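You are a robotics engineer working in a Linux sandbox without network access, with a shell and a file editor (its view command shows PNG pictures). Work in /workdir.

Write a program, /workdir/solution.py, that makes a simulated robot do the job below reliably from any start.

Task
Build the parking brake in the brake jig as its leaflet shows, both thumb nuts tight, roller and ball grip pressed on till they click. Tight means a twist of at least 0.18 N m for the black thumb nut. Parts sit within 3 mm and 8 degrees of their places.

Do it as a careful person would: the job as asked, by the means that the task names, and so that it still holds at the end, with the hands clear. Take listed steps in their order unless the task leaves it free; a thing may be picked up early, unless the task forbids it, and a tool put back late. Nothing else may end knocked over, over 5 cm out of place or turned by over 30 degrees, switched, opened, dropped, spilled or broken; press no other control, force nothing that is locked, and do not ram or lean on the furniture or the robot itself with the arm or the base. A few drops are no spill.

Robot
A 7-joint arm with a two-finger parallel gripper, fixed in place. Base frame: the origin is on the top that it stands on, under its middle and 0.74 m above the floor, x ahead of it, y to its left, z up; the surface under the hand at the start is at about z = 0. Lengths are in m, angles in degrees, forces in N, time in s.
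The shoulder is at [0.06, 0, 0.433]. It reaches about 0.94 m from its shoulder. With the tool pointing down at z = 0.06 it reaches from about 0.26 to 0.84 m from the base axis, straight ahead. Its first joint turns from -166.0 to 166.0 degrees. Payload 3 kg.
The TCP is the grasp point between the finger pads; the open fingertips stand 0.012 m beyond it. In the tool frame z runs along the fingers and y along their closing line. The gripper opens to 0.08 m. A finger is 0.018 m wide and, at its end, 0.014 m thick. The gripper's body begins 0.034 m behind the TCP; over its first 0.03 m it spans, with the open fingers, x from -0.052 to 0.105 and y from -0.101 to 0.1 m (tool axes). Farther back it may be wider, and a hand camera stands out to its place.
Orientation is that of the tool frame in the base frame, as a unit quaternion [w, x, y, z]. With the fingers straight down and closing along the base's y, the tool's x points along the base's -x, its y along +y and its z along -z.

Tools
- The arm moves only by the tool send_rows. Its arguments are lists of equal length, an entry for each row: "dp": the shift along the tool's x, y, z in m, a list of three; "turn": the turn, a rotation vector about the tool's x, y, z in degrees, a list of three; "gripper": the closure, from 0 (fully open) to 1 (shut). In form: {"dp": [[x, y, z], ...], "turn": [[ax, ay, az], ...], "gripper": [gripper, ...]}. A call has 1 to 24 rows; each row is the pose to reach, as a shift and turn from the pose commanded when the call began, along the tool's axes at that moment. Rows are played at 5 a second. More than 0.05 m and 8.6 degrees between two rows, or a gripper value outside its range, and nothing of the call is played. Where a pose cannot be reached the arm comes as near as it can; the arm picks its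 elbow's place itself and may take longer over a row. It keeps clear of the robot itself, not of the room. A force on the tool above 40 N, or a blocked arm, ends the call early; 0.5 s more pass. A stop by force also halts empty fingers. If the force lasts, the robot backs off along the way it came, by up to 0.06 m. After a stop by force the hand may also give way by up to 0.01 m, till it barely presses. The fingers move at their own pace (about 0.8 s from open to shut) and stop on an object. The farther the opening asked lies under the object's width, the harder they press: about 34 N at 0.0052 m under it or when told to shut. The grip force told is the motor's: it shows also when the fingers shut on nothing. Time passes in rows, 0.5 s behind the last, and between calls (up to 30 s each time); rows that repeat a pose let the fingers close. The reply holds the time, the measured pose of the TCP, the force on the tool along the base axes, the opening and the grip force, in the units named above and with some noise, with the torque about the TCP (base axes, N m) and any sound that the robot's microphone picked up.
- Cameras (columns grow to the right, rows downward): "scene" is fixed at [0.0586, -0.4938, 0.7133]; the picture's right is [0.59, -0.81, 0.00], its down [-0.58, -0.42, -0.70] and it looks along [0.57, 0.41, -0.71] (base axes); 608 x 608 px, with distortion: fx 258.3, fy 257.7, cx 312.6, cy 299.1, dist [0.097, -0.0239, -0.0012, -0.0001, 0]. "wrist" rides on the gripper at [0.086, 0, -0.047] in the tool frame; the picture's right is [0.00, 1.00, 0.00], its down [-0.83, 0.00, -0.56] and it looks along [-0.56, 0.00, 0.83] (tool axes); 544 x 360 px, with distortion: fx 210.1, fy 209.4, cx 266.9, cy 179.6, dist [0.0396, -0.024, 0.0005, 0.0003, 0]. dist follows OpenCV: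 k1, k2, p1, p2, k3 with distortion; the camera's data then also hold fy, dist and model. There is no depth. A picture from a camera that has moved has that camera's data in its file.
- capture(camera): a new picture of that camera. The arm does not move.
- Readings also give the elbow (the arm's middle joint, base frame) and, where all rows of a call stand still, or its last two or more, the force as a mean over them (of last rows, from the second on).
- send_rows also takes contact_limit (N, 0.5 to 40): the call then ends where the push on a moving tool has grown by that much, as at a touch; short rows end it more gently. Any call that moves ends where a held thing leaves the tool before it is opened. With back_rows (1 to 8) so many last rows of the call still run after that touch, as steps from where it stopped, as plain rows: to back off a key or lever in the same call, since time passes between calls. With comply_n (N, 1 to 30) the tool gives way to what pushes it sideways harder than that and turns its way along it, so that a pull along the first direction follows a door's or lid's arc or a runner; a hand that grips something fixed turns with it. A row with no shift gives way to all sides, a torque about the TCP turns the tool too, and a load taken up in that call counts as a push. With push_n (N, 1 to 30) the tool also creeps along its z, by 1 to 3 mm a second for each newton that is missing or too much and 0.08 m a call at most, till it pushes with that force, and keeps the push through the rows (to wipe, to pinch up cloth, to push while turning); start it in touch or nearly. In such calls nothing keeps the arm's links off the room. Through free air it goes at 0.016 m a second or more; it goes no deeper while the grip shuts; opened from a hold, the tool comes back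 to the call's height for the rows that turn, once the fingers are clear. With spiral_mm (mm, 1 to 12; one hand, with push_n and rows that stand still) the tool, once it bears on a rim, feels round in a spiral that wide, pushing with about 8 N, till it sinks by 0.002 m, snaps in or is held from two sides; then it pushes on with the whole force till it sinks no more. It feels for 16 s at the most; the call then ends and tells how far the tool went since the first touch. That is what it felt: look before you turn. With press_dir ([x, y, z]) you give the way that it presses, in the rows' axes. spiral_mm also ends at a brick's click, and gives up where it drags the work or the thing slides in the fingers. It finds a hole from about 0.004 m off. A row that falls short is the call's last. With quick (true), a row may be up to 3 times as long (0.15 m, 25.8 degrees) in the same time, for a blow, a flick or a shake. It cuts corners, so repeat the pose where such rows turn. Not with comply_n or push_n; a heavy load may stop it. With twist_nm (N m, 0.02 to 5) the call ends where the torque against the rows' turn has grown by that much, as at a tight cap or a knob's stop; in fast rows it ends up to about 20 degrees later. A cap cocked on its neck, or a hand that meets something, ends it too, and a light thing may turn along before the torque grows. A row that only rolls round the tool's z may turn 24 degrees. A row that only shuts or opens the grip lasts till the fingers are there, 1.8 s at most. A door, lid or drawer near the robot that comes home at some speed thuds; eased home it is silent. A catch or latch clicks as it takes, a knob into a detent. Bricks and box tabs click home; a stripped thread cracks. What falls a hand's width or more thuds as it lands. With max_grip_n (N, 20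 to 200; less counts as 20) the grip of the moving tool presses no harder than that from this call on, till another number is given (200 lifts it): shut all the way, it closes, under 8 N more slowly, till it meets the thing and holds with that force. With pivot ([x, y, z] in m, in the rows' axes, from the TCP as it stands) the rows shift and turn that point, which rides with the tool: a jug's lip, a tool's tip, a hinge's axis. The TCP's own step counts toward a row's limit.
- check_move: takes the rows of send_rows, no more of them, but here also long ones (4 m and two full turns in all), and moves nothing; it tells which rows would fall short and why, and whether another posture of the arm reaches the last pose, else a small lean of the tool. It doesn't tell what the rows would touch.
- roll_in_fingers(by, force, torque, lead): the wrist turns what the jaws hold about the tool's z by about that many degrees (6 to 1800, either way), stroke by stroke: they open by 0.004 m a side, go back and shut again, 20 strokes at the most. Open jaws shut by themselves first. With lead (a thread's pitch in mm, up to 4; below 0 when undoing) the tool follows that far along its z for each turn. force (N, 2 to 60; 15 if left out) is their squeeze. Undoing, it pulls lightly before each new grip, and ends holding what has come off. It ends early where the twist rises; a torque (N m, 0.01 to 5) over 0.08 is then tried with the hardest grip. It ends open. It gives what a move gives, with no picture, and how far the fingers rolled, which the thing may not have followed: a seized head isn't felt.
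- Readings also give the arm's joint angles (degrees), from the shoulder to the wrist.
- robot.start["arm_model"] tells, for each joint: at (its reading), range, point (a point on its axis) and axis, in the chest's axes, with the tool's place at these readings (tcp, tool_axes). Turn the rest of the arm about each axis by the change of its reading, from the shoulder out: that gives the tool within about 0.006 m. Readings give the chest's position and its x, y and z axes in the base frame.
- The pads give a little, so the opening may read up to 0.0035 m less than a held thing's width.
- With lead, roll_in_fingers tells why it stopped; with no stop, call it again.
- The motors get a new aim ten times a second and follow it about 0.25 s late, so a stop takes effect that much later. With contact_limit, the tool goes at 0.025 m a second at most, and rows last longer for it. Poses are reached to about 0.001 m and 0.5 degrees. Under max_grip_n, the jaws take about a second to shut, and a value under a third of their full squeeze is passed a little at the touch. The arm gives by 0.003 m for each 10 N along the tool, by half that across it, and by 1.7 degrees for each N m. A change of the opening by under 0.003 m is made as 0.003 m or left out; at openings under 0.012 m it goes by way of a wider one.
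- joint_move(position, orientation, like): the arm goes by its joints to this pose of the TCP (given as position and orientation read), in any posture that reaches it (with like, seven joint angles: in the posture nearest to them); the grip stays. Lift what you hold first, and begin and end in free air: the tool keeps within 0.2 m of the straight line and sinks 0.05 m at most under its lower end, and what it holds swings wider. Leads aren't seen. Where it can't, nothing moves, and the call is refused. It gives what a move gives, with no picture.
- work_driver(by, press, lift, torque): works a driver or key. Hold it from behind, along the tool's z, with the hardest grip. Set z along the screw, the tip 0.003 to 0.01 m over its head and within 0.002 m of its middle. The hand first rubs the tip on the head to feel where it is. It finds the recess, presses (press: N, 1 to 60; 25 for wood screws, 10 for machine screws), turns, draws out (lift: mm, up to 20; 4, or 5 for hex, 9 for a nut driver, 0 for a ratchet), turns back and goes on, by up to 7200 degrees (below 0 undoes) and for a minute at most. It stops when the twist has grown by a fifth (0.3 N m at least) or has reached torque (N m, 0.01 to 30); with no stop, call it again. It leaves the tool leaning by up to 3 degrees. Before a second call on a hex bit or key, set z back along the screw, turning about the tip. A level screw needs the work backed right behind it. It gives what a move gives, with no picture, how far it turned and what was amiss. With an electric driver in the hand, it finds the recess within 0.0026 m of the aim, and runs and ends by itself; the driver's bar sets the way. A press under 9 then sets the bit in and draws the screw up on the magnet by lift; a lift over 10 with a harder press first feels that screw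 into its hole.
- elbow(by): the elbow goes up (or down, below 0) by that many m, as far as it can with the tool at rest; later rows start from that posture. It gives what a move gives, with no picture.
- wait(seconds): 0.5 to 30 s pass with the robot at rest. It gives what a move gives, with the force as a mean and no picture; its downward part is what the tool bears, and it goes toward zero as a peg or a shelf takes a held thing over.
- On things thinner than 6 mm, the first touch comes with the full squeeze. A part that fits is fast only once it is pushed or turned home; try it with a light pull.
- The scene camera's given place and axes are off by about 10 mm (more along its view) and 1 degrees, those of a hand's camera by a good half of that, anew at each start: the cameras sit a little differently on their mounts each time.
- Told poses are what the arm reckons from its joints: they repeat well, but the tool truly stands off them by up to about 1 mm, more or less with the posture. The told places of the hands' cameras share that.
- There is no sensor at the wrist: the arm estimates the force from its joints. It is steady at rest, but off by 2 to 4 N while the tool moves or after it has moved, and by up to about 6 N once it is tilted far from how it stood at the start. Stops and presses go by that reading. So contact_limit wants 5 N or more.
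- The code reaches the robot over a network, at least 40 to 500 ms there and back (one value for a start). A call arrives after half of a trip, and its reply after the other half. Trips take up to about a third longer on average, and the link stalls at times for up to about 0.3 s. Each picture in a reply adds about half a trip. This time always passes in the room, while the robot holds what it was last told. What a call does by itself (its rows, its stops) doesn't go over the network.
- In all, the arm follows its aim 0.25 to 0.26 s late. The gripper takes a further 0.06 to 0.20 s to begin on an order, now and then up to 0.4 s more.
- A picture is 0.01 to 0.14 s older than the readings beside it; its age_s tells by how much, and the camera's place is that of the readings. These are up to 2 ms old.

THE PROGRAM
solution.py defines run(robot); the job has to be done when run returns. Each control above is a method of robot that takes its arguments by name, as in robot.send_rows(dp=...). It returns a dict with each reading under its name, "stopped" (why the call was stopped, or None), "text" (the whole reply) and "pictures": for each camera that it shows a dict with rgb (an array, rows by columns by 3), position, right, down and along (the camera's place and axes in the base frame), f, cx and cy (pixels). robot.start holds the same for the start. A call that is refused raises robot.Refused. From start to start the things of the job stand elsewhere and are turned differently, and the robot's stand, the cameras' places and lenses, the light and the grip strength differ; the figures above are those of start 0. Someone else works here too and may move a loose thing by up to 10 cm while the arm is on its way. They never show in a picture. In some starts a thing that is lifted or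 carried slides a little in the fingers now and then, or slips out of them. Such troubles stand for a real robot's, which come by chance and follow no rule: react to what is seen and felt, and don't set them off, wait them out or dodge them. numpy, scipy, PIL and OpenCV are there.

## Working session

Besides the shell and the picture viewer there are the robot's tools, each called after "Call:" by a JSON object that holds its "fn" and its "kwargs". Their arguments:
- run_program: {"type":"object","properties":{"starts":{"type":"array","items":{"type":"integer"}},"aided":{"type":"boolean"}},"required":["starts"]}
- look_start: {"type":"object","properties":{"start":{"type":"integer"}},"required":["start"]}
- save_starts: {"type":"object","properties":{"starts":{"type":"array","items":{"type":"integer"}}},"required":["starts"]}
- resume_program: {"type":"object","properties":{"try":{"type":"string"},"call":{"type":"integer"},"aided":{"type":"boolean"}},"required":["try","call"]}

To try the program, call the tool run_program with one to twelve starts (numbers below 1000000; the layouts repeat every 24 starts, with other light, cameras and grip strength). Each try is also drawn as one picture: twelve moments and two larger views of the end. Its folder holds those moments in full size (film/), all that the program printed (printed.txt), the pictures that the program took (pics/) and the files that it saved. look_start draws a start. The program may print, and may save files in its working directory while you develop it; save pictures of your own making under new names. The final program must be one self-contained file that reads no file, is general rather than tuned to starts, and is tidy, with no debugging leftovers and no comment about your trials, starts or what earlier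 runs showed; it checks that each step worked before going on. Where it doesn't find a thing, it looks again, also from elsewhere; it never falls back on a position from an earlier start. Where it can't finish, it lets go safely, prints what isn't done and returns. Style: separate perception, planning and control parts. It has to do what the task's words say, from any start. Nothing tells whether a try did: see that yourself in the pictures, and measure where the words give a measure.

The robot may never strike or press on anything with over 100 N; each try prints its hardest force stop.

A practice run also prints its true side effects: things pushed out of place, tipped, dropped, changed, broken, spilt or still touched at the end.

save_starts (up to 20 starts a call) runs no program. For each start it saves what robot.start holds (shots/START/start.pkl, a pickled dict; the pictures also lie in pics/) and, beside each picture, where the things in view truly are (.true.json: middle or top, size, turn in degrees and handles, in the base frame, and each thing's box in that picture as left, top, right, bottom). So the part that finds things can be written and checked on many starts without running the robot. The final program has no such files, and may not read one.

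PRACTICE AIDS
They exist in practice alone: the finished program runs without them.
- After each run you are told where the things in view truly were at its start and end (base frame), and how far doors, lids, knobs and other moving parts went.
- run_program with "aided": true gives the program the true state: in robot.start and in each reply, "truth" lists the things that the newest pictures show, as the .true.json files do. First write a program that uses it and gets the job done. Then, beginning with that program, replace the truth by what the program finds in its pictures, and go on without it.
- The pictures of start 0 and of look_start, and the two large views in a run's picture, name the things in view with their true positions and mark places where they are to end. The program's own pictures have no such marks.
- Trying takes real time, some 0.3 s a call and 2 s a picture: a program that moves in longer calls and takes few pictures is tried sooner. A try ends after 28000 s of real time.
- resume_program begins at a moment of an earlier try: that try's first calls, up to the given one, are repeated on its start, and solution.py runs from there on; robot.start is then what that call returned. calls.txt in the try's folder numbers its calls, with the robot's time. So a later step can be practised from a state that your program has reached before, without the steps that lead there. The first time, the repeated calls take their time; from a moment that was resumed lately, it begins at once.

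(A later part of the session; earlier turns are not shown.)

```bash
cd /workdir && cat dev/lib.py dev/p1.py dev/p3.py dev/p5.py dev/res.py
```

```text
import sys,glob,pickle,time,os
sys.path[:0]=['/workdir/dev']
from util import *
_src=''.join(open(f).read() for f in sorted(glob.glob('/workdir/src/*.py')))
open('/workdir/dev/_all.py','w').write(_src)
from _all import *
np.set_printoptions(suppress=True,linewidth=170,precision=2)
def survey(s): return pickle.load(open(glob.glob(f'/workdir/runs/0[01][09]_start{s}/log.pkl')[0],'rb'))
def show(T): return f"{np.round(T[:3,3]*1000,2)} rv {np.round(turn_vector(T[:3,:3]),2)}"
COL=dict(bench=(70,100,140),wood=(200,170,110),green=(0,130,0),blue=(0,0,255),red=(255,0,0),orange=(255,130,0),black=(0,0,0),grey=(255,255,255))
def classmap(v):
    L=np.stack([v.likeness(m) for m in COL]+[np.full(v.rgb.shape[:2],.3)],2)
    return (L/L.sum(2,keepdims=True))**2@np.array(list(COL.values())+[(255,0,255)])/((L/L.sum(2,keepdims=True))**2).sum(2,keepdims=True)
def draw(v,items,scale=4,margin=8,gain=1.5,crop=None,size=None,others=()):
    U=[]
    for body,T in items:
        idx=body.outline(apply(inverse(T),v.eye),T[2,:3],3000)[0]; P=apply(T,body.edge_points[idx]); U.append(v.project(P)[0][v.sees(P,others)])
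    U=np.vstack(U)
    if crop: x0,y0,x1,y1=crop
    elif not len(U): x0,y0,x1,y1=0,0,*v.rgb.shape[1::-1]
    else: x0,y0=np.maximum(U.min(0)-margin,0).astype(int); x1,y1=np.minimum(U.max(0)+margin,v.rgb.shape[1::-1]).astype(int)
    if size: scale=size/max(x1-x0,y1-y0)
    im=cv2.resize(bright(v.rgb[y0:y1,x0:x1],gain),None,fx=scale,fy=scale,interpolation=cv2.INTER_CUBIC); w=2 if scale>2.5 else 1
    for u in U:
        x,y=np.round((u-[x0,y0]+.5)*scale-.5-(w-1)/2).astype(int); im[max(y,0):max(y+w,0),max(x,0):max(x+w,0)]=(255,255,0)
    return im
def ray(v,u):
    K=np.array([[v.focal[0],0,v.centre[0]],[0,v.focal[1],v.centre[1]],[0,0,1]])
    x=cv2.undistortPoints(np.array([[u]],float),K,v.distortion)[0,0]
    return v.eye,v.pose[:3,:3]@unit([x[0],x[1],1])
def tri(obs):
    A=np.zeros((3,3));b=np.zeros(3)
    for v,u in obs:
        o,d=ray(v,u); M=np.eye(3)-np.outer(d,d); A+=M; b+=M@o
    return np.linalg.solve(A,b)
def onplane(v,u,J,axis,val):
    o,d=ray(v,u); o=apply(inverse(J),o); d=d@J[:3,:3]; return (o+d*(val/1000-o[axis])/d[axis])*1000
def fit_dims(make,dims,groups,free,reaches=(2,1.5,1,1,1),dsig=1.5):
    """groups: [T,views,slack(,others)] one pose each"""
    d0=dict(dims); dims=dict(dims); nf=len(free); n=nf+6*len(groups); acc=np.zeros(n)
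    L=np.diag(1/np.r_[[dsig]*nf,np.concatenate([g[2] for g in groups])]**2)
    for reach in reaches:
        so=make(dims); body=Body(so,surface_step=.05); D=[]
        for k in free:
            s2=make({**dims,k:dims[k]+0.02}); disp=np.zeros_like(body.edge_points)
            for j,(a,b) in enumerate(zip(so,s2)):
                sel=body.edge_solid==j
                if not sel.any() or (a.corners.shape==b.corners.shape and np.allclose(a.corners,b.corners,atol=1e-9)): continue
                N=body.edge_normals[sel]; P=body.edge_points[sel]; off=np.zeros((len(P),2))
                for f in (0,1):
                    pl=b.planes[(N[:,f]@b.planes[:,:3].T).argmax(1)]; off[:,f]=-((P*pl[:,:3]).sum(1)+pl[:,3])
                    pl=a.planes[(N[:,f]@a.planes[:,:3].T).argmax(1)]; off[:,f]+=((P*pl[:,:3]).sum(1)+pl[:,3])
                disp[sel]=np.einsum('nij,nj->ni',np.linalg.pinv(N),off)/0.02
            D.append(disp)
        D=np.stack(D,1); from scipy.spatial import cKDTree; tree=cKDTree(body.edge_points); H=L.copy(); b=-L@acc
        for j,g in enumerate(groups):
            T=g[0]
            for v in g[1]:
                o=Outline(v,body,T,g[3] if len(g)>3 else (),2000)
                if not len(o.points): continue
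                P,A,d,w,_=o.match(T,reach); J=np.zeros((len(P),n)); J[:,:nf]=np.einsum('nfi,ni->nf',D[tree.query(o.points)[1]],A@T[:3,:3])
                J[:,nf+6*j:nf+6*j+6]=motion_rates(P,A,T[:3,3]); H+=J.T@(J*w[:,None]); b+=J.T@(w*d)
        st=np.linalg.solve(H,b); acc+=st
        for k,x in zip(free,st): dims[k]+=x
        for j,g in enumerate(groups): g[0]=nudged(g[0],st[nf+6*j:nf+6*j+6],g[0][:3,3])
    print({k:round(float(dims[k]),2) for k in free})
    return dims,Body(make(dims),surface_step=.05)
TN={'mount':'studded brake mount','bush':'flanged bronze bush','lever':'long blue brake lever','shoe arm':'silver shoe arm','link':'orange toggle link','collar':'white nylon collar','cover':'grey brake cover','thumb nut':'black thumb nut','roller':'fluted shoe roller','ball grip':'red ball grip','first board':'first brake kitting board','second board':'second brake kitting board','leaflet':'brake leaflet'}
def truth_of(L):
    d={}
    for l in L:
        for t in l['truth'] or []: d[t['name'],tuple(np.round(t['centre'],2))]=t
    return list(d.values())
def err(kind,T,truth):
    c=apply(T,kind.body.centre); ts=[t for t in truth if t['name']==TN[kind.name]]
    if not ts: return 999,0,0
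    t=min(ts,key=lambda t:np.linalg.norm(c-t['centre'])); tilt=angle_between(T[:3,2],EZ)
    return np.linalg.norm(c-t['centre'])*1000,tilt,t['tilt']
def survey2(s):
    J,X,b,n,L=pickle.load(open(sorted(glob.glob(f'/workdir/runs/*_start{s}/log.pkl'))[-1],'rb'))
    vs=[View(l['pic'],b,X) for l in L]
    for v in vs: v.hand=fingers(v.told@inverse(CAMERA),.08)
    return J,vs,n,L

def fit_pose(body,frame,views,others=(),**o): return Fit([(body,frame)],views,others,**o).pose
def agreement(body,frame,views,others=()):
    f=Fit([(body,frame)],views,others,reaches=()); return f.share,f.shown
import json
def load_try(d):
    d=glob.glob(f'/workdir/runs/{d}*')[0]; G=pickle.load(open(d+'/log.pkl','rb')); G['dir']=d; return G
def view_of(G,m):
    if isinstance(m,int): m=next(x for x in G['views'] if x['n']==m)
    f=sorted(glob.glob(G['dir']+'/pics/*_wrist.png'),key=lambda f:int(f.split('/')[-1].split('_')[0]))[[x['n'] for x in G['views']].index(m['n'])-len(G['views'])][:-4]; p=json.load(open(f+'.json')); p['rgb']=cv2.imread(f+'.png')[...,::-1].copy()
    v=View(p,m['state']['bench'],m['state']['mounting'] if m['n']>30 else G['views'][-1]['state']['mounting']); v.hand=fingers(v.tool,m['gap']); v.meta=m; return v
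def world_from(st):
    w=World()
    for t,p in zip([w.jig,w.leaflet]+w.boards+w.parts,st['poses']): t.pose=p[0] if isinstance(p,tuple) else p
    for seat,k in zip(w.seats,st.get('seats',())): seat.part=None if k is None else w.parts[k]
    return w
"""offline planner test on detected worlds"""
from lib import *
def world_of(s):
    J,W=pickle.load(open(f'/workdir/dev/w{s}.pkl','rb')); w=World(); w.jig.pose=J
    for n,T in W:
        t=next(t for t in [w.leaflet]+w.boards+w.parts if t.kind.name==n and t.pose is None)
        t.pose=max(T@np.array(t.kind.flips),key=lambda F:F[2,2]) if t in w.parts else T
    return w
if __name__=='__main__':
  t0=time.time(); PL=None
  for s in map(int,sys.argv[1:]):
    w=world_of(s); st=pickle.load(open(f'/workdir/shots/{s%24}/start.pkl','rb')); pilot=Pilot(st)
    PL=PL or Planner(pilot); PL.pilot=pilot; q=np.array(st['joint angles']); t0=time.time(); msg=f'{s}({s%24}):'
    g=np.stack(np.meshgrid(np.arange(-.45,.45,.02),np.arange(-.33,-.13,.02)),-1).reshape(-1,2); spots=apply(w.jig.pose,np.c_[g,0*g[:,0]]); spots[:,2]=0
    def move(p,seat):
        global msg
        for k in range(4):
            r,wd=PL.taking(w,p,seat if not p.kind.round or angle_between(p.pose[:3,2],EZ)<.5 else None,q)
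            if r is None: msg+=f' {p.kind.name}:NOGRIP'; return False
            H=inverse(r.tool)@p.pose; room=Room(w.shapes([p])); tag=('' if pilot.kinematics.is_easy(r.joints,180) else 'TW')+f'{lean_of(r.tool):.0f}'+(f'w{len(r.way)}' if len(r.way)>1 else '')
            r2,short=PL.seating(room,p,seat,H,wd) if seat and (not p.kind.round or angle_between(p.pose[:3,2],EZ)<.5) else (None,0)
            if r2: msg+=f' {p.kind.name[:4]}[{tag}>{lean_of(r2.tool):.0f}{"s%d"%(short*1000) if short else ""} c{r.cost:.1f}]'; return True
            r2=PL.parking(room,p,H,wd,spots,pilot.follow(room,r.joints,[blend(pilot.kinematics.tool(r.joints),r.way[-1],x) for x in (.3,.6,1)]))
            if r2 is None: msg+=f' {p.kind.name}:NOPARK'; return False
            p.pose=r2.tool@H; msg+=f' {p.kind.name[:4]}({tag}>P{lean_of(r2.tool):.0f} t{angle_between(p.pose[:3,2],EZ):.0f})'
            p.pose=max(p.pose@np.array(p.kind.flips),key=lambda F:F[2,2])
            if angle_between(p.pose[:3,2],EZ)<(12 if 'roller' in p.name else 22 if p.kind.round else 45):
                p.pose=pose(p.pose[:3,3]*(1,1,0),align(p.pose[:3,2],EZ)@p.pose[:3,:3])
            elif p.kind.round:
                c=p.centre; d=unit(p.pose[:3,2]*(1,1,0)); t=82 if 'ball' in p.name else 90; R=align(p.pose[:3,2],d*np.sin(np.radians(t))+EZ*np.cos(np.radians(t)))@p.pose[:3,:3]; p.pose=pose(c-R@p.body.centre,R); p.pose[2,3]-=apply(p.pose,p.body.corners)[:,2].min()
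            if not seat: return True
    for p in w.loose():
        c=apply(inverse(w.jig.pose),apply(p.pose,p.body.corners))
        if np.any((abs(c[:,0])<.1)&(abs(c[:,1])<.088)) and p.kind.name!='mount': move(p,None)
    msg+=' |'
    for seat in w.seats:
        p=next((p for p in w.parts if p.kind.name==seat.name and p not in w.assembly()))
        if p.pose is not None: move(p,seat)
        p.pose,seat.part=seat.pose,p
    print(msg,f't{time.time()-t0:.0f}',flush=True)
"""why no grip"""
from p1 import *
import collections
def setup(s):
    w=world_of(s); st=pickle.load(open(f'/workdir/shots/{s%24}/start.pkl','rb')); pilot=Pilot(st); return w,pilot,np.array(st['joint angles'])
PL=None
for arg in sys.argv[1:]:
    s,name=arg.split(':'); s=int(s); w,pilot,q=setup(s); PL=PL or Planner(pilot); PL.pilot=pilot
    for p in [p for p in w.parts if p.name.startswith(name) and p.pose is not None]:
        C=collections.Counter(); ex={}
        def count(obj,n):
            f=getattr(type(obj),n).__get__(obj)
            def g(*a,**k):
                r=f(*a,**k); C[n,r is not None]+=1
                if r is None: ex.setdefault(n,a)
                return r
            setattr(obj,n,g)
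        count(PL,'reach'); count(pilot,'route'); count(pilot,'follow'); t=time.time()
        r,wd=PL.taking(w,p,None,q)
        print(s,p.name,'at',p.centre*1000,'r',round(np.hypot(*p.centre[:2]),2),'jig',apply(inverse(w.jig.pose),p.centre)*1000,'tilt',round(angle_between(p.pose[:3,2],EZ)),dict(C),'OK' if r else 'NO',round(time.time()-t,1), r and (lean_of(r.tool).round(),r.joints.round()))
        if 'route' in ex: print('   goal',ex['route'][2].round(),'free',pilot.clearance(ex['route'][0],np.array(ex['route'][1:3]),.03,None)*1000)
from p1 import *
for s,goal in ((34,[-105,33,22,158,-15,-12,-16]),(38,[69,28,19,159,0,4,64]),(26,[1,25,24,151,3,13,-127]),(40,[13,34,-34,151,146,31,41]),(30,[92,25,-10,151,-41,16,50])):
    w=world_of(s); st=pickle.load(open(f'/workdir/shots/{s%24}/start.pkl','rb')); P=Pilot(st); q=np.array(st['joint angles']); room=Room(w.shapes()); goal=np.array(goal,float); K=P.kinematics
    print(s,'goal',show(K.tool(goal)),'hand',room.for_hand(K.tool(goal[None]),.04)*1000,'arm',room.for_arm(K,goal)*1000)
    for a in P.postures_above(goal):
        L=np.linspace(goal,a,12); print('  ',a.round(),(K.tool(a)[:3,3]*1000).round(),P.way_is_free(room,goal,a,.04,None),P.way_is_free(room,q,a,.04,None),'hand',(room.for_hand(K.tool(L),.04)*1000).round(),'arm',(room.for_arm(K,L)*1000).round().min())
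"""res.py TRY CALL main.py : solution.py that goes on from a saved state"""
import sys,pickle,base64,zlib,glob,subprocess
t,n,main=sys.argv[1:4]; G=pickle.load(open(f'/workdir/runs/{t}/log.pkl','rb')); st=G['states'][int(n)]
blob=base64.b64encode(zlib.compress(pickle.dumps(st))).decode()
open('/tmp/state.py','w').write(f'\nSTATE=pickle.loads(zlib.decompress(base64.b64decode("{blob}")))\nCALL={n}\n')
subprocess.run(['/workdir/dev/mk.sh','dev/trace.py','/tmp/state.py',main])
```

```bash
cd /workdir && cat dev/e8.py dev/e9.py; for r in 017 019; do echo == $r; cat runs/${r}_start12/trace.txt | cut -c1-420 | tail -25; done; ls runs/019_start12 runs/020_start15
```

```text
def run(robot):
    job,spy=traced(robot,CALL); restore(job,STATE); S,H,arm=job.station,job.handler,job.arm
    def tell(*ks):
        S.view(); print('   ',[(t['name'][-8:],t['centre'],t['yaw'],t['tilt']) for t in spy.truth if any(k in t['name'] for k in ks)])
    def bring(seat):
        spy.loud=False; part=job.next_part(seat.name)
        for _ in range(5):
            H.take(part,seat)
            reach,short=H.planner.seating(S.room(),part,seat,S.held_at,H.width)
            if reach and not H.askew and S.go(reach.joints): break
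            H.put_aside()
        seated=H.line_up(seat); spy.loud=True; print('seated',fmt(seated),'q',arm.joints)
        return part,reach,seated
    try:
        for seat in job.world.seats[11:]:
            part,reach,seated=bring(seat)
            H.slide_on(seated,seat.entry-2.5*MM); tell('roller','ball')
            for limit in (12,18,25,35):
                arm.line(shifted(seated,-14*MM*EZ),1*MM,contact_limit=limit); print('PRESS',limit,(arm.tool[:3,3]-seated[:3,3])*1000,arm.reading.get('sound')); tell('roller','ball')
                H.see_held(S.view())
            H.let_go(reach); part.pose=seat.pose; seat.part=part; tell('roller','ball')
        seat=job.world.seats[10]; part,reach,seated=bring(seat)
        H.slide_on(seated,9.2*MM); tell('nut','mount','cover')
        for _ in range(5):
            left=arm.tool[2,3]-seated[2,3]
            r=arm.roll(by=float(np.clip(left/1.25/MM*360+200,200,1800)),lead=1.25 if left>0 else 0,torque=0.2,force=25); print('ROLL',r,(arm.tool[:3,3]-seated[:3,3])*1000,arm.joints); tell('nut','mount','cover')
            if r: break
        for tq in (0.2,0.3,0.4,0.6,1.0,2.0):
            r=arm.roll(by=90,torque=tq,force=60); print('ROLL',tq,r,(arm.tool[:3,3]-seated[:3,3])*1000); tell('nut','mount','cover')
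        print('END',spy.n)
    except Exception:
        import traceback; print(traceback.format_exc()[-1500:])
    finish()
def run(robot):
    job,spy=traced(robot,CALL); restore(job,STATE); S,H,arm=job.station,job.handler,job.arm
    def tell(*ks):
        arm.picture(); print('   ',[(t['name'][-8:],t['centre'],t['yaw'],t['tilt']) for t in spy.truth if any(k in t['name'] for k in ks) and t['centre'][2]>.03])
    def bring(seat):
        spy.loud=False; part=job.next_part(seat.name)
        for _ in range(5):
            H.take(part,seat)
            reach,short=H.planner.seating(S.room(),part,seat,S.held_at,H.width)
            if reach and not H.askew and S.go(reach.joints): break
            H.put_aside()
        seated=H.line_up(seat); spy.loud=True; print('seated',fmt(seated),'q',arm.joints)
        return part,reach,seated
    try:
        seat=job.world.seats[10]; part,reach,seated=bring(seat)
        H.slide_on(seated,9.2*MM); tell('nut','mount')
        for _ in range(5):
            left=arm.tool[2,3]-seated[2,3]
            if left<.7*MM: break
            r=arm.roll(by=float(np.clip((left-.4*MM)/1.25/MM*360,20,1800)),lead=1.25,torque=0.08); print('ROLL',r,(arm.tool[:3,3]-seated[:3,3])*1000,arm.joints); tell('nut','mount')
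            if r: break
        LOG['states'][spy.n]=state_of(job); print('STATE',spy.n)
        for stroke in range(4):
            back=arm.joints[6]+110
            while back>20:
                arm.rows([arm.aim@flat_pose(0,0,0,-20*(k+1)) for k in range(min(4,int(back//20)))]); back=arm.joints[6]+110
            arm.set_gap(0); print('grip',arm.reading['gripper_force'],arm.joints)
            for k in range(14):
                T=arm.aim
                arm.rows([T@flat_pose(0,0,0,4),T@flat_pose(0,0,0,8),T@flat_pose(0,0,0,12)]); tell('nut','mount')
            arm.set_gap(.036); arm.rest()
        for tq in (0.2,0.3,0.5,1.0):
            r=arm.roll(by=90,torque=tq,force=60); print('ROLL',tq,r,(arm.tool[:3,3]-seated[:3,3])*1000); tell('nut','mount','cover')
        print('END',spy.n)
    except Exception:
        import traceback; print(traceback.format_exc()[-1500:])
    finish()
== 017
fingers rolled: 890.0
strokes: 6
    #718 wait {'seconds': 0.5} p[412.6 289.8  65.6] F[ 1.5  0.2 -0.9] M[-0.11 -0.04  0.28] gap39.5 mean force: [1.43, 0.18, -0.88]
[{'name': 'studded brake mount', 'centre': [0.441, 0.308, 0.039], 'size': [0.083, 0.064, 0.05], 'yaw': -2.0, 'tilt': 0, 'foot_top_z': [0.014, 0.064]}, {'name': 'black thumb nut', 'centre': [0.768, 0.221, 0.008], 'size': [0.025, 0.025, 0.016], 'yaw': 71.0, 'tilt': 0, 'foot_top_z': [0.0, 0.016]}, {'name': 'black thumb nut', 'centre': [0.413, 0.291, 0.06], 'size': [0.025, 0.025, 0.016], 'yaw': 36.0, 'tilt': 0, 'foot_top
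    #720 roll_in_fingers {'by': 1800, 'lead': 1.25, 'torque': 0.25} p[412.3 292.   66.6] F[ 0.3 -0.4 -0.1] M[ 0.08 -0.05  0.29] gap39.8 mean force: [0.42, -0.76, -0.24] / fingers rolled: 447.0 / strokes: 5 / stopped: the twist at the wrist rose to the torque asked for
ROLL the twist at the wrist rose to the torque asked for [-1.01  1.68  0.38] [ 46.   34.7  -3.2 139.1  16.1   6.5  40.2]
time: 1583.4
position: [0.4123, 0.292, 0.0666]
orientation: [0.001, 0.112, 0.994, 0.0]
force: [0.3, -0.4, -0.1]
mean force: [0.42, -0.76, -0.24]
moment: [0.08, -0.05, 0.29]
finger_gap: 0.0398
gripper_force: 0.1
joint angles: [46.0, 34.7, -3.2, 139.1, 16.1, 6.5, 40.2]
elbow: [0.2348, 0.1752, 0.6457]
chest position: [-0.0, 0.0001, 0.4329]
chest axes: [[1.0, 0.0, 0.0], [0.0, 1.0, 0.0], [0.0, 0.0, 1.0]]
fingers rolled: 447.0
strokes: 5
stopped: the twist at the wrist rose to the torque asked for
    #721 wait {'seconds': 0.5} p[412.3 292.   66.6] F[ 0.2 -0.4  0. ] M[ 0.08 -0.05  0.3 ] gap39.8 mean force: [0.29, -0.38, -0.13]
[{'name': 'studded brake mount', 'centre': [0.44, 0.309, 0.039], 'size': [0.083, 0.064, 0.05], 'yaw': 0.0, 'tilt': 0, 'foot_top_z': [0.014, 0.064]}, {'name': 'black thumb nut', 'centre': [0.768, 0.221, 0.008], 'size': [0.025, 0.025, 0.016], 'yaw': 71.0, 'tilt': 0, 'foot_top_z': [0.0, 0.016]}, {'name': 'black thumb nut', 'centre': [0.412, 0.291, 0.06], 'size': [0.025, 0.025, 0.016], 'yaw': 18.0, 'tilt': 0, 'foot_top_z
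END 722
!! cpu 13
== 019
    [('ke mount', [0.44, 0.308, 0.039], -3.0, 0), ('humb nut', [0.467, 0.289, 0.06], 10.0, 0)]
    #841 send_rows {} p[466.4 288.7  69.8] F[ 0.2 -0.6 -0.4] M[ 0.02 -0.16  0.24] gap25.0 turn: [170.0, -250.0]
    [('ke mount', [0.44, 0.308, 0.039], -2.0, 0), ('humb nut', [0.467, 0.289, 0.06], 10.0, 0)]
    #843 send_rows {} p[466.4 288.8  69.7] F[-0.4  0.  -0.2] M[ 0.03 -0.02  0.43] gap25.0 turn: [160.0, -260.0]
    [('ke mount', [0.44, 0.308, 0.039], -3.0, 0), ('humb nut', [0.467, 0.289, 0.06], 10.0, 0)]
    #845 send_rows {} p[466.4 288.9  69.7] F[ 1.1  1.7 -0.8] M[0.03 0.12 0.37] gap25.2 turn: [150.0, -270.0]
    [('ke mount', [0.44, 0.308, 0.039], -3.0, 0), ('humb nut', [0.467, 0.289, 0.06], 10.0, 0)]
    #847 send_rows {} p[466.2 289.   69.7] F[-0.3 -0.6  0. ] M[-0.06 -0.07  0.39] gap24.7 turn: [140.0, -280.0]
    [('ke mount', [0.44, 0.308, 0.039], -3.0, 0), ('humb nut', [0.467, 0.289, 0.06], 10.0, 0)]
    #849 send_rows {} p[466.2 288.9  69.7] F[ 0.6 -1.1 -0.8] M[0.03 0.01 0.2 ] gap35.7 mean force: [0.31, -0.89, -0.5] / turn: [140.0, -280.0]
    #850 wait {'seconds': 0.5} p[466.2 289.   69.7] F[ 0.6 -1.  -0.9] M[0.02 0.   0.2 ] gap35.7 mean force: [0.62, -1.07, -0.81]
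    #851 roll_in_fingers {'by': 90, 'torque': 0.2, 'force': 60} p[466.3 288.7  69.6] F[ 1.4  0.7 -0.2] M[0.   0.04 0.  ] gap38.7 mean force: [1.42, 0.73, -0.17] / fingers rolled: 1.0 / strokes: 2 / stopped: the twist at the wrist rose to the torque asked for
ROLL 0.2 the twist at the wrist rose to the torque asked for [-2.65 -2.   -0.17]
    [('ke mount', [0.44, 0.308, 0.039], -2.0, 0), ('ke cover', [0.439, 0.282, 0.049], -3.0, 0), ('humb nut', [0.467, 0.289, 0.06], 10.0, 0)]
    #853 roll_in_fingers {'by': 90, 'torque': 0.3, 'force': 60} p[466.4 289.2  69.6] F[ 0.9 -0.2 -1.6] M[0.   0.06 0.14] gap38.7 mean force: [1.0, -0.17, -1.51] / fingers rolled: 29.0 / strokes: 2 / stopped: the twist at the wrist rose to the torque asked for
ROLL 0.3 the twist at the wrist rose to the torque asked for [-2.55 -1.5  -0.17]
    [('ke mount', [0.44, 0.308, 0.039], -2.0, 0), ('ke cover', [0.439, 0.282, 0.049], -3.0, 0), ('humb nut', [0.467, 0.289, 0.06], 10.0, 0)]
    #855 roll_in_fingers {'by': 90, 'torque': 0.5, 'force': 60} p[467.6 290.1  69.7] F[ 0.2 -1.  -2.2] M[ 0.18 -0.13  0.18] gap38.7 mean force: [0.3, -1.2, -2.13] / fingers rolled: 90.0 / strokes: 2
ROLL 0.5 None [-1.35 -0.6  -0.07]
    [('ke mount', [0.44, 0.308, 0.039], -2.0, 0), ('ke cover', [0.438, 0.282, 0.049], -3.0, 0), ('humb nut', [0.467, 0.289, 0.06], 9.0, 0)]
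    #857 roll_in_fingers {'by': 90, 'torque': 1.0, 'force': 60} p[467.9 289.3  69.5] F[ 2.2  0.  -0.6] M[0.03 0.03 0.12] gap38.7 mean force: [2.16, -0.12, -0.63] / fingers rolled: 90.0 / strokes: 2
ROLL 1.0 None [-1.05 -1.4  -0.27]
    [('ke mount', [0.441, 0.308, 0.039], -2.0, 0), ('ke cover', [0.44, 0.282, 0.049], -3.0, 0), ('humb nut', [0.468, 0.289, 0.06], 9.0, 0)]
END 858
!! cpu 8
runs/019_start12:
calls.txt
film
film.png
log.pkl
pics
printed.txt
solution.py
trace.txt

runs/020_start15:
pics
```

```bash
cd /workdir && grep -E "roll_in|ROLL|slide_on|seated" runs/017_start12/trace.txt runs/019_start12/trace.txt | cut -c1-330; grep -E "PRESS|snap|slide_on|in hand|seated" runs/018_start12/trace.txt | cut -c1-260 | head -40; grep -E "^    #8[0-4][0-9] send_rows|humb nut" runs/019_start12/trace.txt | cut -c1-140 | tail -64 | paste - - | awk '{print}' | cut -c1-250 | head -40
```

```text
runs/017_start12/trace.txt:seated [413.31 290.32  66.22] rv[-124.8  129.6    0.1] q [ 37.8  31.9   0.9 140.6  -4.3   7.4 -45.1]
runs/017_start12/trace.txt:    slide_on True off [-0.31  0.18  7.18] F[ 1.1 -1.6  1.1]
runs/017_start12/trace.txt:    #711 roll_in_fingers {'by': 360, 'lead': 1.25, 'torque': 0.25} p[412.1 290.3  72.4] F[ 0.4 -0.5 -0.6] M[ 0.04 -0.26  0.24] gap40.6 mean force: [0.7, -0.55, -0.45] / fingers rolled: 360.0 / strokes: 3
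runs/017_start12/trace.txt:ROLL None [-1.21 -0.02  6.18] [ 65.5  36.4 -17.3 136.1  50.9  13.3  93.7]
runs/017_start12/trace.txt:    #714 roll_in_fingers {'by': 1800, 'lead': 1.25, 'torque': 0.25} p[413.1 290.1  68.3] F[ 0.6  1.8 -1. ] M[-0.24 -0.23  0.18] gap39.6 mean force: [0.53, 1.87, -1.08] / fingers rolled: 920.0 / strokes: 6
runs/017_start12/trace.txt:ROLL None [-0.21 -0.22  2.08] [ 66.1  37.4 -17.6 135.5  52.3  13.4 113.5]
runs/017_start12/trace.txt:    #717 roll_in_fingers {'by': 1800, 'lead': 1.25, 'torque': 0.25} p[412.6 289.8  65.6] F[ 1.4  0.2 -1. ] M[-0.12 -0.05  0.28] gap39.5 mean force: [1.35, 0.28, -0.87] / fingers rolled: 890.0 / strokes: 6
runs/017_start12/trace.txt:ROLL None [-0.71 -0.52 -0.62] [ 63.7  37.3 -15.7 135.7  49.1  12.4 106.2]
runs/017_start12/trace.txt:    #720 roll_in_fingers {'by': 1800, 'lead': 1.25, 'torque': 0.25} p[412.3 292.   66.6] F[ 0.3 -0.4 -0.1] M[ 0.08 -0.05  0.29] gap39.8 mean force: [0.42, -0.76, -0.24] / fingers rolled: 447.0 / strokes: 5 / stopped: the twist at the wrist rose to the torque asked for
runs/017_start12/trace.txt:ROLL the twist at the wrist rose to the torque asked for [-1.01  1.68  0.38] [ 46.   34.7  -3.2 139.1  16.1   6.5  40.2]
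runs/019_start12/trace.txt:seated [468.95 290.7   69.77] rv[-119.3  134.8   -0.2] q [ 33.9  34.5   1.1 132.6  -3.2  12.6 -45.2]
runs/019_start12/trace.txt:    slide_on True off [ 0.05 -0.    6.93] F[ 1.4  0.6 -0.8]
runs/019_start12/trace.txt:    #710 roll_in_fingers {'by': 1800.0, 'lead': 1.25, 'torque': 0.08} p[467.4 289.3  72.6] F[ 1.5 -1.4 -0.2] M[0.23 0.15 0.04] gap40.2 mean force: [1.45, -1.16, -0.07] / fingers rolled: 1090.0 / strokes: 7
runs/019_start12/trace.txt:ROLL None [-1.55 -1.4   2.83] [ 61.9  39.7 -20.  128.9  45.4  18.3 110.4]
runs/019_start12/trace.txt:    #712 roll_in_fingers {'by': 698.448813096579, 'lead': 1.25, 'torque': 0.08} p[468.  290.2  71.4] F[ 0.4  0.4 -1.5] M[-0.11 -0.13  0.22] gap39.8 mean force: [0.43, 0.54, -1.47] / fingers rolled: 698.0 / strokes: 7
runs/019_start12/trace.txt:ROLL None [-0.95 -0.5   1.63] [ 55.1  38.4 -14.1 129.8  37.4  15.2  93.4]
runs/019_start12/trace.txt:    #714 roll_in_fingers {'by': 352.8488130965812, 'lead': 1.25, 'torque': 0.08} p[467.  288.9  70.1] F[ 0.1  0.  -0.7] M[-0.06 -0.1   0.26] gap38.7 mean force: [0.28, 0.43, -0.72] / fingers rolled: 353.0 / strokes: 3
runs/019_start12/trace.txt:ROLL None [-1.95 -1.8   0.33] [ 53.1  38.2 -12.4 130.3  35.2  14.   87.9]
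runs/019_start12/trace.txt:    #851 roll_in_fingers {'by': 90, 'torque': 0.2, 'force': 60} p[466.3 288.7  69.6] F[ 1.4  0.7 -0.2] M[0.   0.04 0.  ] gap38.7 mean force: [1.42, 0.73, -0.17] / fingers rolled: 1.0 / strokes: 2 / stopped: the twist at the wrist rose to the torque asked for
runs/019_start12/trace.txt:ROLL 0.2 the twist at the wrist rose to the torque asked for [-2.65 -2.   -0.17]
runs/019_start12/trace.txt:    #853 roll_in_fingers {'by': 90, 'torque': 0.3, 'force': 60} p[466.4 289.2  69.6] F[ 0.9 -0.2 -1.6] M[0.   0.06 0.14] gap38.7 mean force: [1.0, -0.17, -1.51] / fingers rolled: 29.0 / strokes: 2 / stopped: the twist at the wrist rose to the torque asked for
runs/019_start12/trace.txt:ROLL 0.3 the twist at the wrist rose to the torque asked for [-2.55 -1.5  -0.17]
runs/019_start12/trace.txt:    #855 roll_in_fingers {'by': 90, 'torque': 0.5, 'force': 60} p[467.6 290.1  69.7] F[ 0.2 -1.  -2.2] M[ 0.18 -0.13  0.18] gap38.7 mean force: [0.3, -1.2, -2.13] / fingers rolled: 90.0 / strokes: 2
runs/019_start12/trace.txt:ROLL 0.5 None [-1.35 -0.6  -0.07]
runs/019_start12/trace.txt:    #857 roll_in_fingers {'by': 90, 'torque': 1.0, 'force': 60} p[467.9 289.3  69.5] F[ 2.2  0.  -0.6] M[0.03 0.03 0.12] gap38.7 mean force: [2.16, -0.12, -0.63] / fingers rolled: 90.0 / strokes: 2
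runs/019_start12/trace.txt:ROLL 1.0 None [-1.05 -1.4  -0.27]
    #704 in hand share 0.34 moved [ 0.01 -0.28 -2.12] rv[-0.  0. -0.] gap 21.1
    #710 in hand share 0.52 moved [ 0.03 -0.    0.  ] rv[ 0. -0.  0.] gap 21.1
    #736 in hand share 0.69 moved [-0.1  -0.15 -1.08] rv[ 0.1 -0.1 -0. ] gap 21.3
    #740 in hand share 0.44 moved [-0.05  0.04  0.07] rv[ 0.  -0.1 -0. ] gap 21.3
    #743 in hand share 0.46 moved [-0.05 -0.01  0.  ] rv[ 0.  -0.1 -0. ] gap 21.3
seated [480.31 219.39  68.  ] rv[  24.5 -178.    -0.1] q [ 26.2  28.4   1.  139.   -1.6  12.7  12.9]
    slide_on True off [0.39 0.21 1.  ] F[ 0.2  0.2 -1.2]
PRESS 12 [0.79 0.41 0.9 ] None
    #753 in hand share 0.28 moved [-0.    0.03  0.05] rv[-0. -0.  0.] gap 21.3
    #754 send_rows {'contact_limit': 18} p[480.6 219.9  67.5] F[0.  0.7 0.4] M[0.11 0.02 0.25] gap21.3 turn: [150.0, -270.0] / heard: snap / stopped in row 10: touch's line, as far along as the tool got
PRESS 18 [ 0.29  0.51 -0.5 ] None
    #758 in hand share 0.32 moved [-0.02  0.09 -0.43] rv[-0. -0. -0.] gap 21.3
PRESS 25 [ 0.79  0.71 -0.7 ] None
    #763 in hand share 0.30 moved [ 0.02 -0.   -0.14] rv[-0.  0. -0.] gap 21.5
PRESS 35 [ 1.99  0.31 -1.  ] None
    #768 in hand share 0.32 SWUNG moved [-0.36 -0.01 -0.31] rv[-0.3  4.8 -0. ] gap 21.5
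    #795 in hand share 0.64 moved [-0.05 -0.29  0.02] rv[-0.   0.   0.1] gap 29.4
    #799 in hand share 0.63 moved [ 0.01  0.11 -0.33] rv[-0. -0.  0.] gap 29.4
    #824 in hand share 0.50 moved [ 0.06 -0.39 -0.57] rv[-0.  -0.  -0.1] gap 30.0
    #827 in hand share 0.40 moved [0.02 0.13 0.21] rv[-0.   0.  -0.1] gap 30.0
    #853 in hand share 0.50 moved [-0.03 -0.04 -0.52] rv[0.  0.1 0. ] gap 30.2
    #856 in hand share 0.47 moved [-0.04  0.02  0.21] rv[-0.   0.1 -0. ] gap 30.2
    #881 in hand share 0.50 moved [-0.03 -0.07 -0.49] rv[ 0.   0.1 -0. ] gap 30.2
    #884 in hand share 0.48 moved [-0.05 -0.03  0.25] rv[ 0.   0.1 -0. ] gap 30.2
    #909 in hand share 0.53 moved [-0.03 -0.08 -0.62] rv[-0.   0.1 -0. ] gap 30.2
    #912 in hand share 0.47 moved [-0.05 -0.02  0.26] rv[-0.   0.1 -0. ] gap 30.2
    part,reach,seated=bring(seat)
    seated=H.line_up(seat); spy.loud=True; print('seated',fmt(seated),'q',arm.joints)
    [('ke mount', [0.439, 0.308, 0.039], -3.0, 0), ('humb nut', [0.467, 0.289, 0.06], 14.0, 0)]	    [('ke mount', [0.44, 0.308, 0.039], -3.0, 0), ('humb nut', [0.467, 0.289, 0.06], 14.0, 0)]
    [('ke mount', [0.44, 0.308, 0.039], -3.0, 0), ('humb nut', [0.467, 0.289, 0.06], 14.0, 0)]	    [('ke mount', [0.439, 0.308, 0.039], -2.0, 0), ('humb nut', [0.467, 0.289, 0.06], 14.0, 0)]
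    [('ke mount', [0.44, 0.308, 0.039], -3.0, 0), ('humb nut', [0.467, 0.289, 0.06], 13.0, 0)]	    [('ke mount', [0.44, 0.308, 0.039], -3.0, 0), ('humb nut', [0.467, 0.289, 0.06], 13.0, 0)]
    [('ke mount', [0.44, 0.308, 0.039], -2.0, 0), ('humb nut', [0.467, 0.289, 0.06], 13.0, 0)]	    [('ke mount', [0.44, 0.308, 0.039], -3.0, 0), ('humb nut', [0.467, 0.289, 0.06], 13.0, 0)]
    [('ke mount', [0.44, 0.308, 0.039], -3.0, 0), ('humb nut', [0.467, 0.289, 0.06], 13.0, 0)]	    [('ke mount', [0.44, 0.308, 0.039], -2.0, 0), ('humb nut', [0.467, 0.289, 0.06], 13.0, 0)]
    [('ke mount', [0.44, 0.308, 0.039], -3.0, 0), ('humb nut', [0.467, 0.289, 0.06], 12.0, 0)]	    [('ke mount', [0.44, 0.308, 0.039], -3.0, 0), ('humb nut', [0.467, 0.289, 0.06], 12.0, 0)]
    #801 send_rows {} p[466.6 288.6  69.6] F[ 1.4 -0.1 -1.3] M[0.01 0.02 0.43] gap24.7 turn: [200.0, -220.0]	    [('ke mount', [0.44, 0.308, 0.039], -3.0, 0), ('humb nut', [0.467, 0.289, 0.06], 12.0, 0)]
    #803 send_rows {} p[466.5 288.4  69.6] F[ 2.  -0.6 -0.7] M[0.06 0.13 0.58] gap25.4 turn: [190.0, -230.0]	    [('ke mount', [0.44, 0.308, 0.039], -3.0, 0), ('humb nut', [0.467, 0.289, 0.06], 12.0, 0)]
    #805 send_rows {} p[466.3 288.4  69.6] F[ 0.6  0.4 -1.7] M[-0.02 -0.07  0.15] gap24.7 turn: [170.0, -250.0]	    [('ke mount', [0.44, 0.308, 0.039], -2.0, 0), ('humb nut', [0.467, 0.289, 0.06], 12.0, 0)]
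    #807 send_rows {} p[466.2 288.4  69.6] F[-0.2  0.3 -1.3] M[0.05 0.08 0.47] gap25.1 turn: [160.0, -260.0]	    [('ke mount', [0.44, 0.308, 0.039], -3.0, 0), ('humb nut', [0.467, 0.289, 0.06], 12.0, 0)]
    #809 send_rows {} p[466.3 288.6  69.5] F[-1.3  1.6 -0.5] M[-0.01  0.13  0.42] gap25.2 turn: [150.0, -270.0]	    [('ke mount', [0.44, 0.308, 0.039], -3.0, 0), ('humb nut', [0.467, 0.289, 0.06], 12.0, 0)]
    #811 send_rows {} p[466.2 288.7  69.6] F[0.2 1.1 0.3] M[-0.14 -0.19  0.43] gap24.7 turn: [140.0, -280.0]	    [('ke mount', [0.44, 0.308, 0.039], -3.0, 0), ('humb nut', [0.467, 0.289, 0.06], 12.0, 0)]
    #813 send_rows {} p[466.4 288.9  69.6] F[ 1.4  0.5 -1.5] M[0.16 0.05 0.24] gap25.4 turn: [130.0, -290.0]	    [('ke mount', [0.44, 0.308, 0.039], -3.0, 0), ('humb nut', [0.467, 0.289, 0.06], 11.0, 0)]
    #815 send_rows {} p[466.4 288.8  69.5] F[ 1.2 -0.1 -1.4] M[0.16 0.01 0.1 ] gap36.3 mean force: [1.32, 0.09, -1.43] / turn: [130.0, -290.	    #817 send_rows {} p[466.5 288.6  69.9] F[ 0.3 -0.4 -0.3] M[ 0.01 -0.21  0.27] gap36.3 turn: [210.0, -210.
    #818 send_rows {} p[466.2 288.6  69.6] F[ 0.9  0.1 -1.1] M[ 0.   -0.03  0.27] gap36.3 turn: [290.0, -130.0]	    #819 send_rows {} p[466.6 288.5  69.9] F[ 0.7  0.7 -1.5] M[ 0.02 -0.02  0.23] gap36.3 turn: [310.0, -110.0]
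    #820 send_rows {} p[466.7 288.8  70.2] F[ 1.4  1.5 -1. ] M[-0.03  0.08  0.26] gap25.4 mean force: [1.14, 1.33, -1.33] / turn: [310.0, -1	    #821 send_rows {} p[466.5 289.2  70. ] F[ 0.4  0.5 -0.8] M[0.08 0.19 0.15] gap24.8 turn: [290.0, -130.0]
    [('ke mount', [0.44, 0.308, 0.039], -2.0, 0), ('humb nut', [0.467, 0.289, 0.06], 11.0, 0)]	    #823 send_rows {} p[466.2 289.2  70.1] F[ 2.4  0.2 -1.1] M[0.21 0.04 0.41] gap25.1 turn: [280.0, -140.0]
    [('ke mount', [0.44, 0.308, 0.039], -3.0, 0), ('humb nut', [0.467, 0.289, 0.06], 11.0, 0)]	    #825 send_rows {} p[466.4 289.   70.2] F[ 2.1  2.7 -0.6] M[0.01 0.1  0.34] gap25.2 turn: [270.0, -150.0]
    [('ke mount', [0.44, 0.308, 0.039], -3.0, 0), ('humb nut', [0.467, 0.288, 0.06], 11.0, 0)]	    #827 send_rows {} p[466.8 288.6  70.1] F[ 3.4  1.2 -1.2] M[-0.07 -0.04  0.37] gap24.7 turn: [260.0, -160.0]
    [('ke mount', [0.44, 0.308, 0.039], -3.0, 0), ('humb nut', [0.467, 0.289, 0.06], 11.0, 0)]	    #829 send_rows {} p[466.8 288.9  70. ] F[ 2.   0.9 -0.3] M[-0.06  0.21  0.3 ] gap25.4 turn: [250.0, -170.0]
    [('ke mount', [0.44, 0.308, 0.039], -3.0, 0), ('humb nut', [0.467, 0.289, 0.06], 11.0, 0)]	    #831 send_rows {} p[466.9 288.8  69.9] F[2.3 0.6 0. ] M[-0.12  0.19  0.28] gap24.8 turn: [230.0, -190.0]
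    [('ke mount', [0.44, 0.308, 0.039], -2.0, 0), ('humb nut', [0.467, 0.289, 0.06], 11.0, 0)]	    #833 send_rows {} p[466.8 288.6  69.9] F[ 0.5 -0.5  0.3] M[ 0.06 -0.09  0.51] gap25.0 turn: [220.0, -200.0]
    [('ke mount', [0.44, 0.308, 0.039], -3.0, 0), ('humb nut', [0.467, 0.289, 0.06], 11.0, 0)]	    #835 send_rows {} p[466.7 289.1  69.9] F[ 1.2  0.1 -1.1] M[-0.1  -0.05  0.39] gap25.2 turn: [210.0, -210.0]
    [('ke mount', [0.44, 0.308, 0.039], -3.0, 0), ('humb nut', [0.467, 0.289, 0.06], 10.0, 0)]	    #837 send_rows {} p[466.5 288.3  69.8] F[ 0.6 -0.3  0.7] M[-0.02 -0.06  0.34] gap24.7 turn: [200.0, -220.0]
    [('ke mount', [0.44, 0.308, 0.039], -3.0, 0), ('humb nut', [0.467, 0.289, 0.06], 10.0, 0)]	    #839 send_rows {} p[466.4 288.5  69.8] F[ 0.5  0.2 -1.1] M[-0.12 -0.01  0.37] gap25.4 turn: [190.0, -230.0]
    [('ke mount', [0.44, 0.308, 0.039], -3.0, 0), ('humb nut', [0.467, 0.289, 0.06], 10.0, 0)]	    #841 send_rows {} p[466.4 288.7  69.8] F[ 0.2 -0.6 -0.4] M[ 0.02 -0.16  0.24] gap25.0 turn: [170.0, -250.0]
    [('ke mount', [0.44, 0.308, 0.039], -2.0, 0), ('humb nut', [0.467, 0.289, 0.06], 10.0, 0)]	    #843 send_rows {} p[466.4 288.8  69.7] F[-0.4  0.  -0.2] M[ 0.03 -0.02  0.43] gap25.0 turn: [160.0, -260.0]
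    [('ke mount', [0.44, 0.308, 0.039], -3.0, 0), ('humb nut', [0.467, 0.289, 0.06], 10.0, 0)]	    #845 send_rows {} p[466.4 288.9  69.7] F[ 1.1  1.7 -0.8] M[0.03 0.12 0.37] gap25.2 turn: [150.0, -270.0]
    [('ke mount', [0.44, 0.308, 0.039], -3.0, 0), ('humb nut', [0.467, 0.289, 0.06], 10.0, 0)]	    #847 send_rows {} p[466.2 289.   69.7] F[-0.3 -0.6  0. ] M[-0.06 -0.07  0.39] gap24.7 turn: [140.0, -280.0]
    [('ke mount', [0.44, 0.308, 0.039], -3.0, 0), ('humb nut', [0.467, 0.289, 0.06], 10.0, 0)]	    #849 send_rows {} p[466.2 288.9  69.7] F[ 0.6 -1.1 -0.8] M[0.03 0.01 0.2 ] gap35.7 mean force: [0.31, -0.89, -0.5] / turn: [140.0, -280.
    [('ke mount', [0.44, 0.308, 0.039], -2.0, 0), ('ke cover', [0.439, 0.282, 0.049], -3.0, 0), ('humb nut', [0.467, 0.289, 0.06], 10.0, 0)]	    [('ke mount', [0.44, 0.308, 0.039], -2.0, 0), ('ke cover', [0.439, 0.282, 0.049], -3.0, 0), ('humb nut', 
    [('ke mount', [0.44, 0.308, 0.039], -2.0, 0), ('ke cover', [0.438, 0.282, 0.049], -3.0, 0), ('humb nut', [0.467, 0.289, 0.06], 9.0, 0)]	    [('ke mount', [0.441, 0.308, 0.039], -2.0, 0), ('ke cover', [0.44, 0.282, 0.049], -3.0, 0), ('humb nut', [
```

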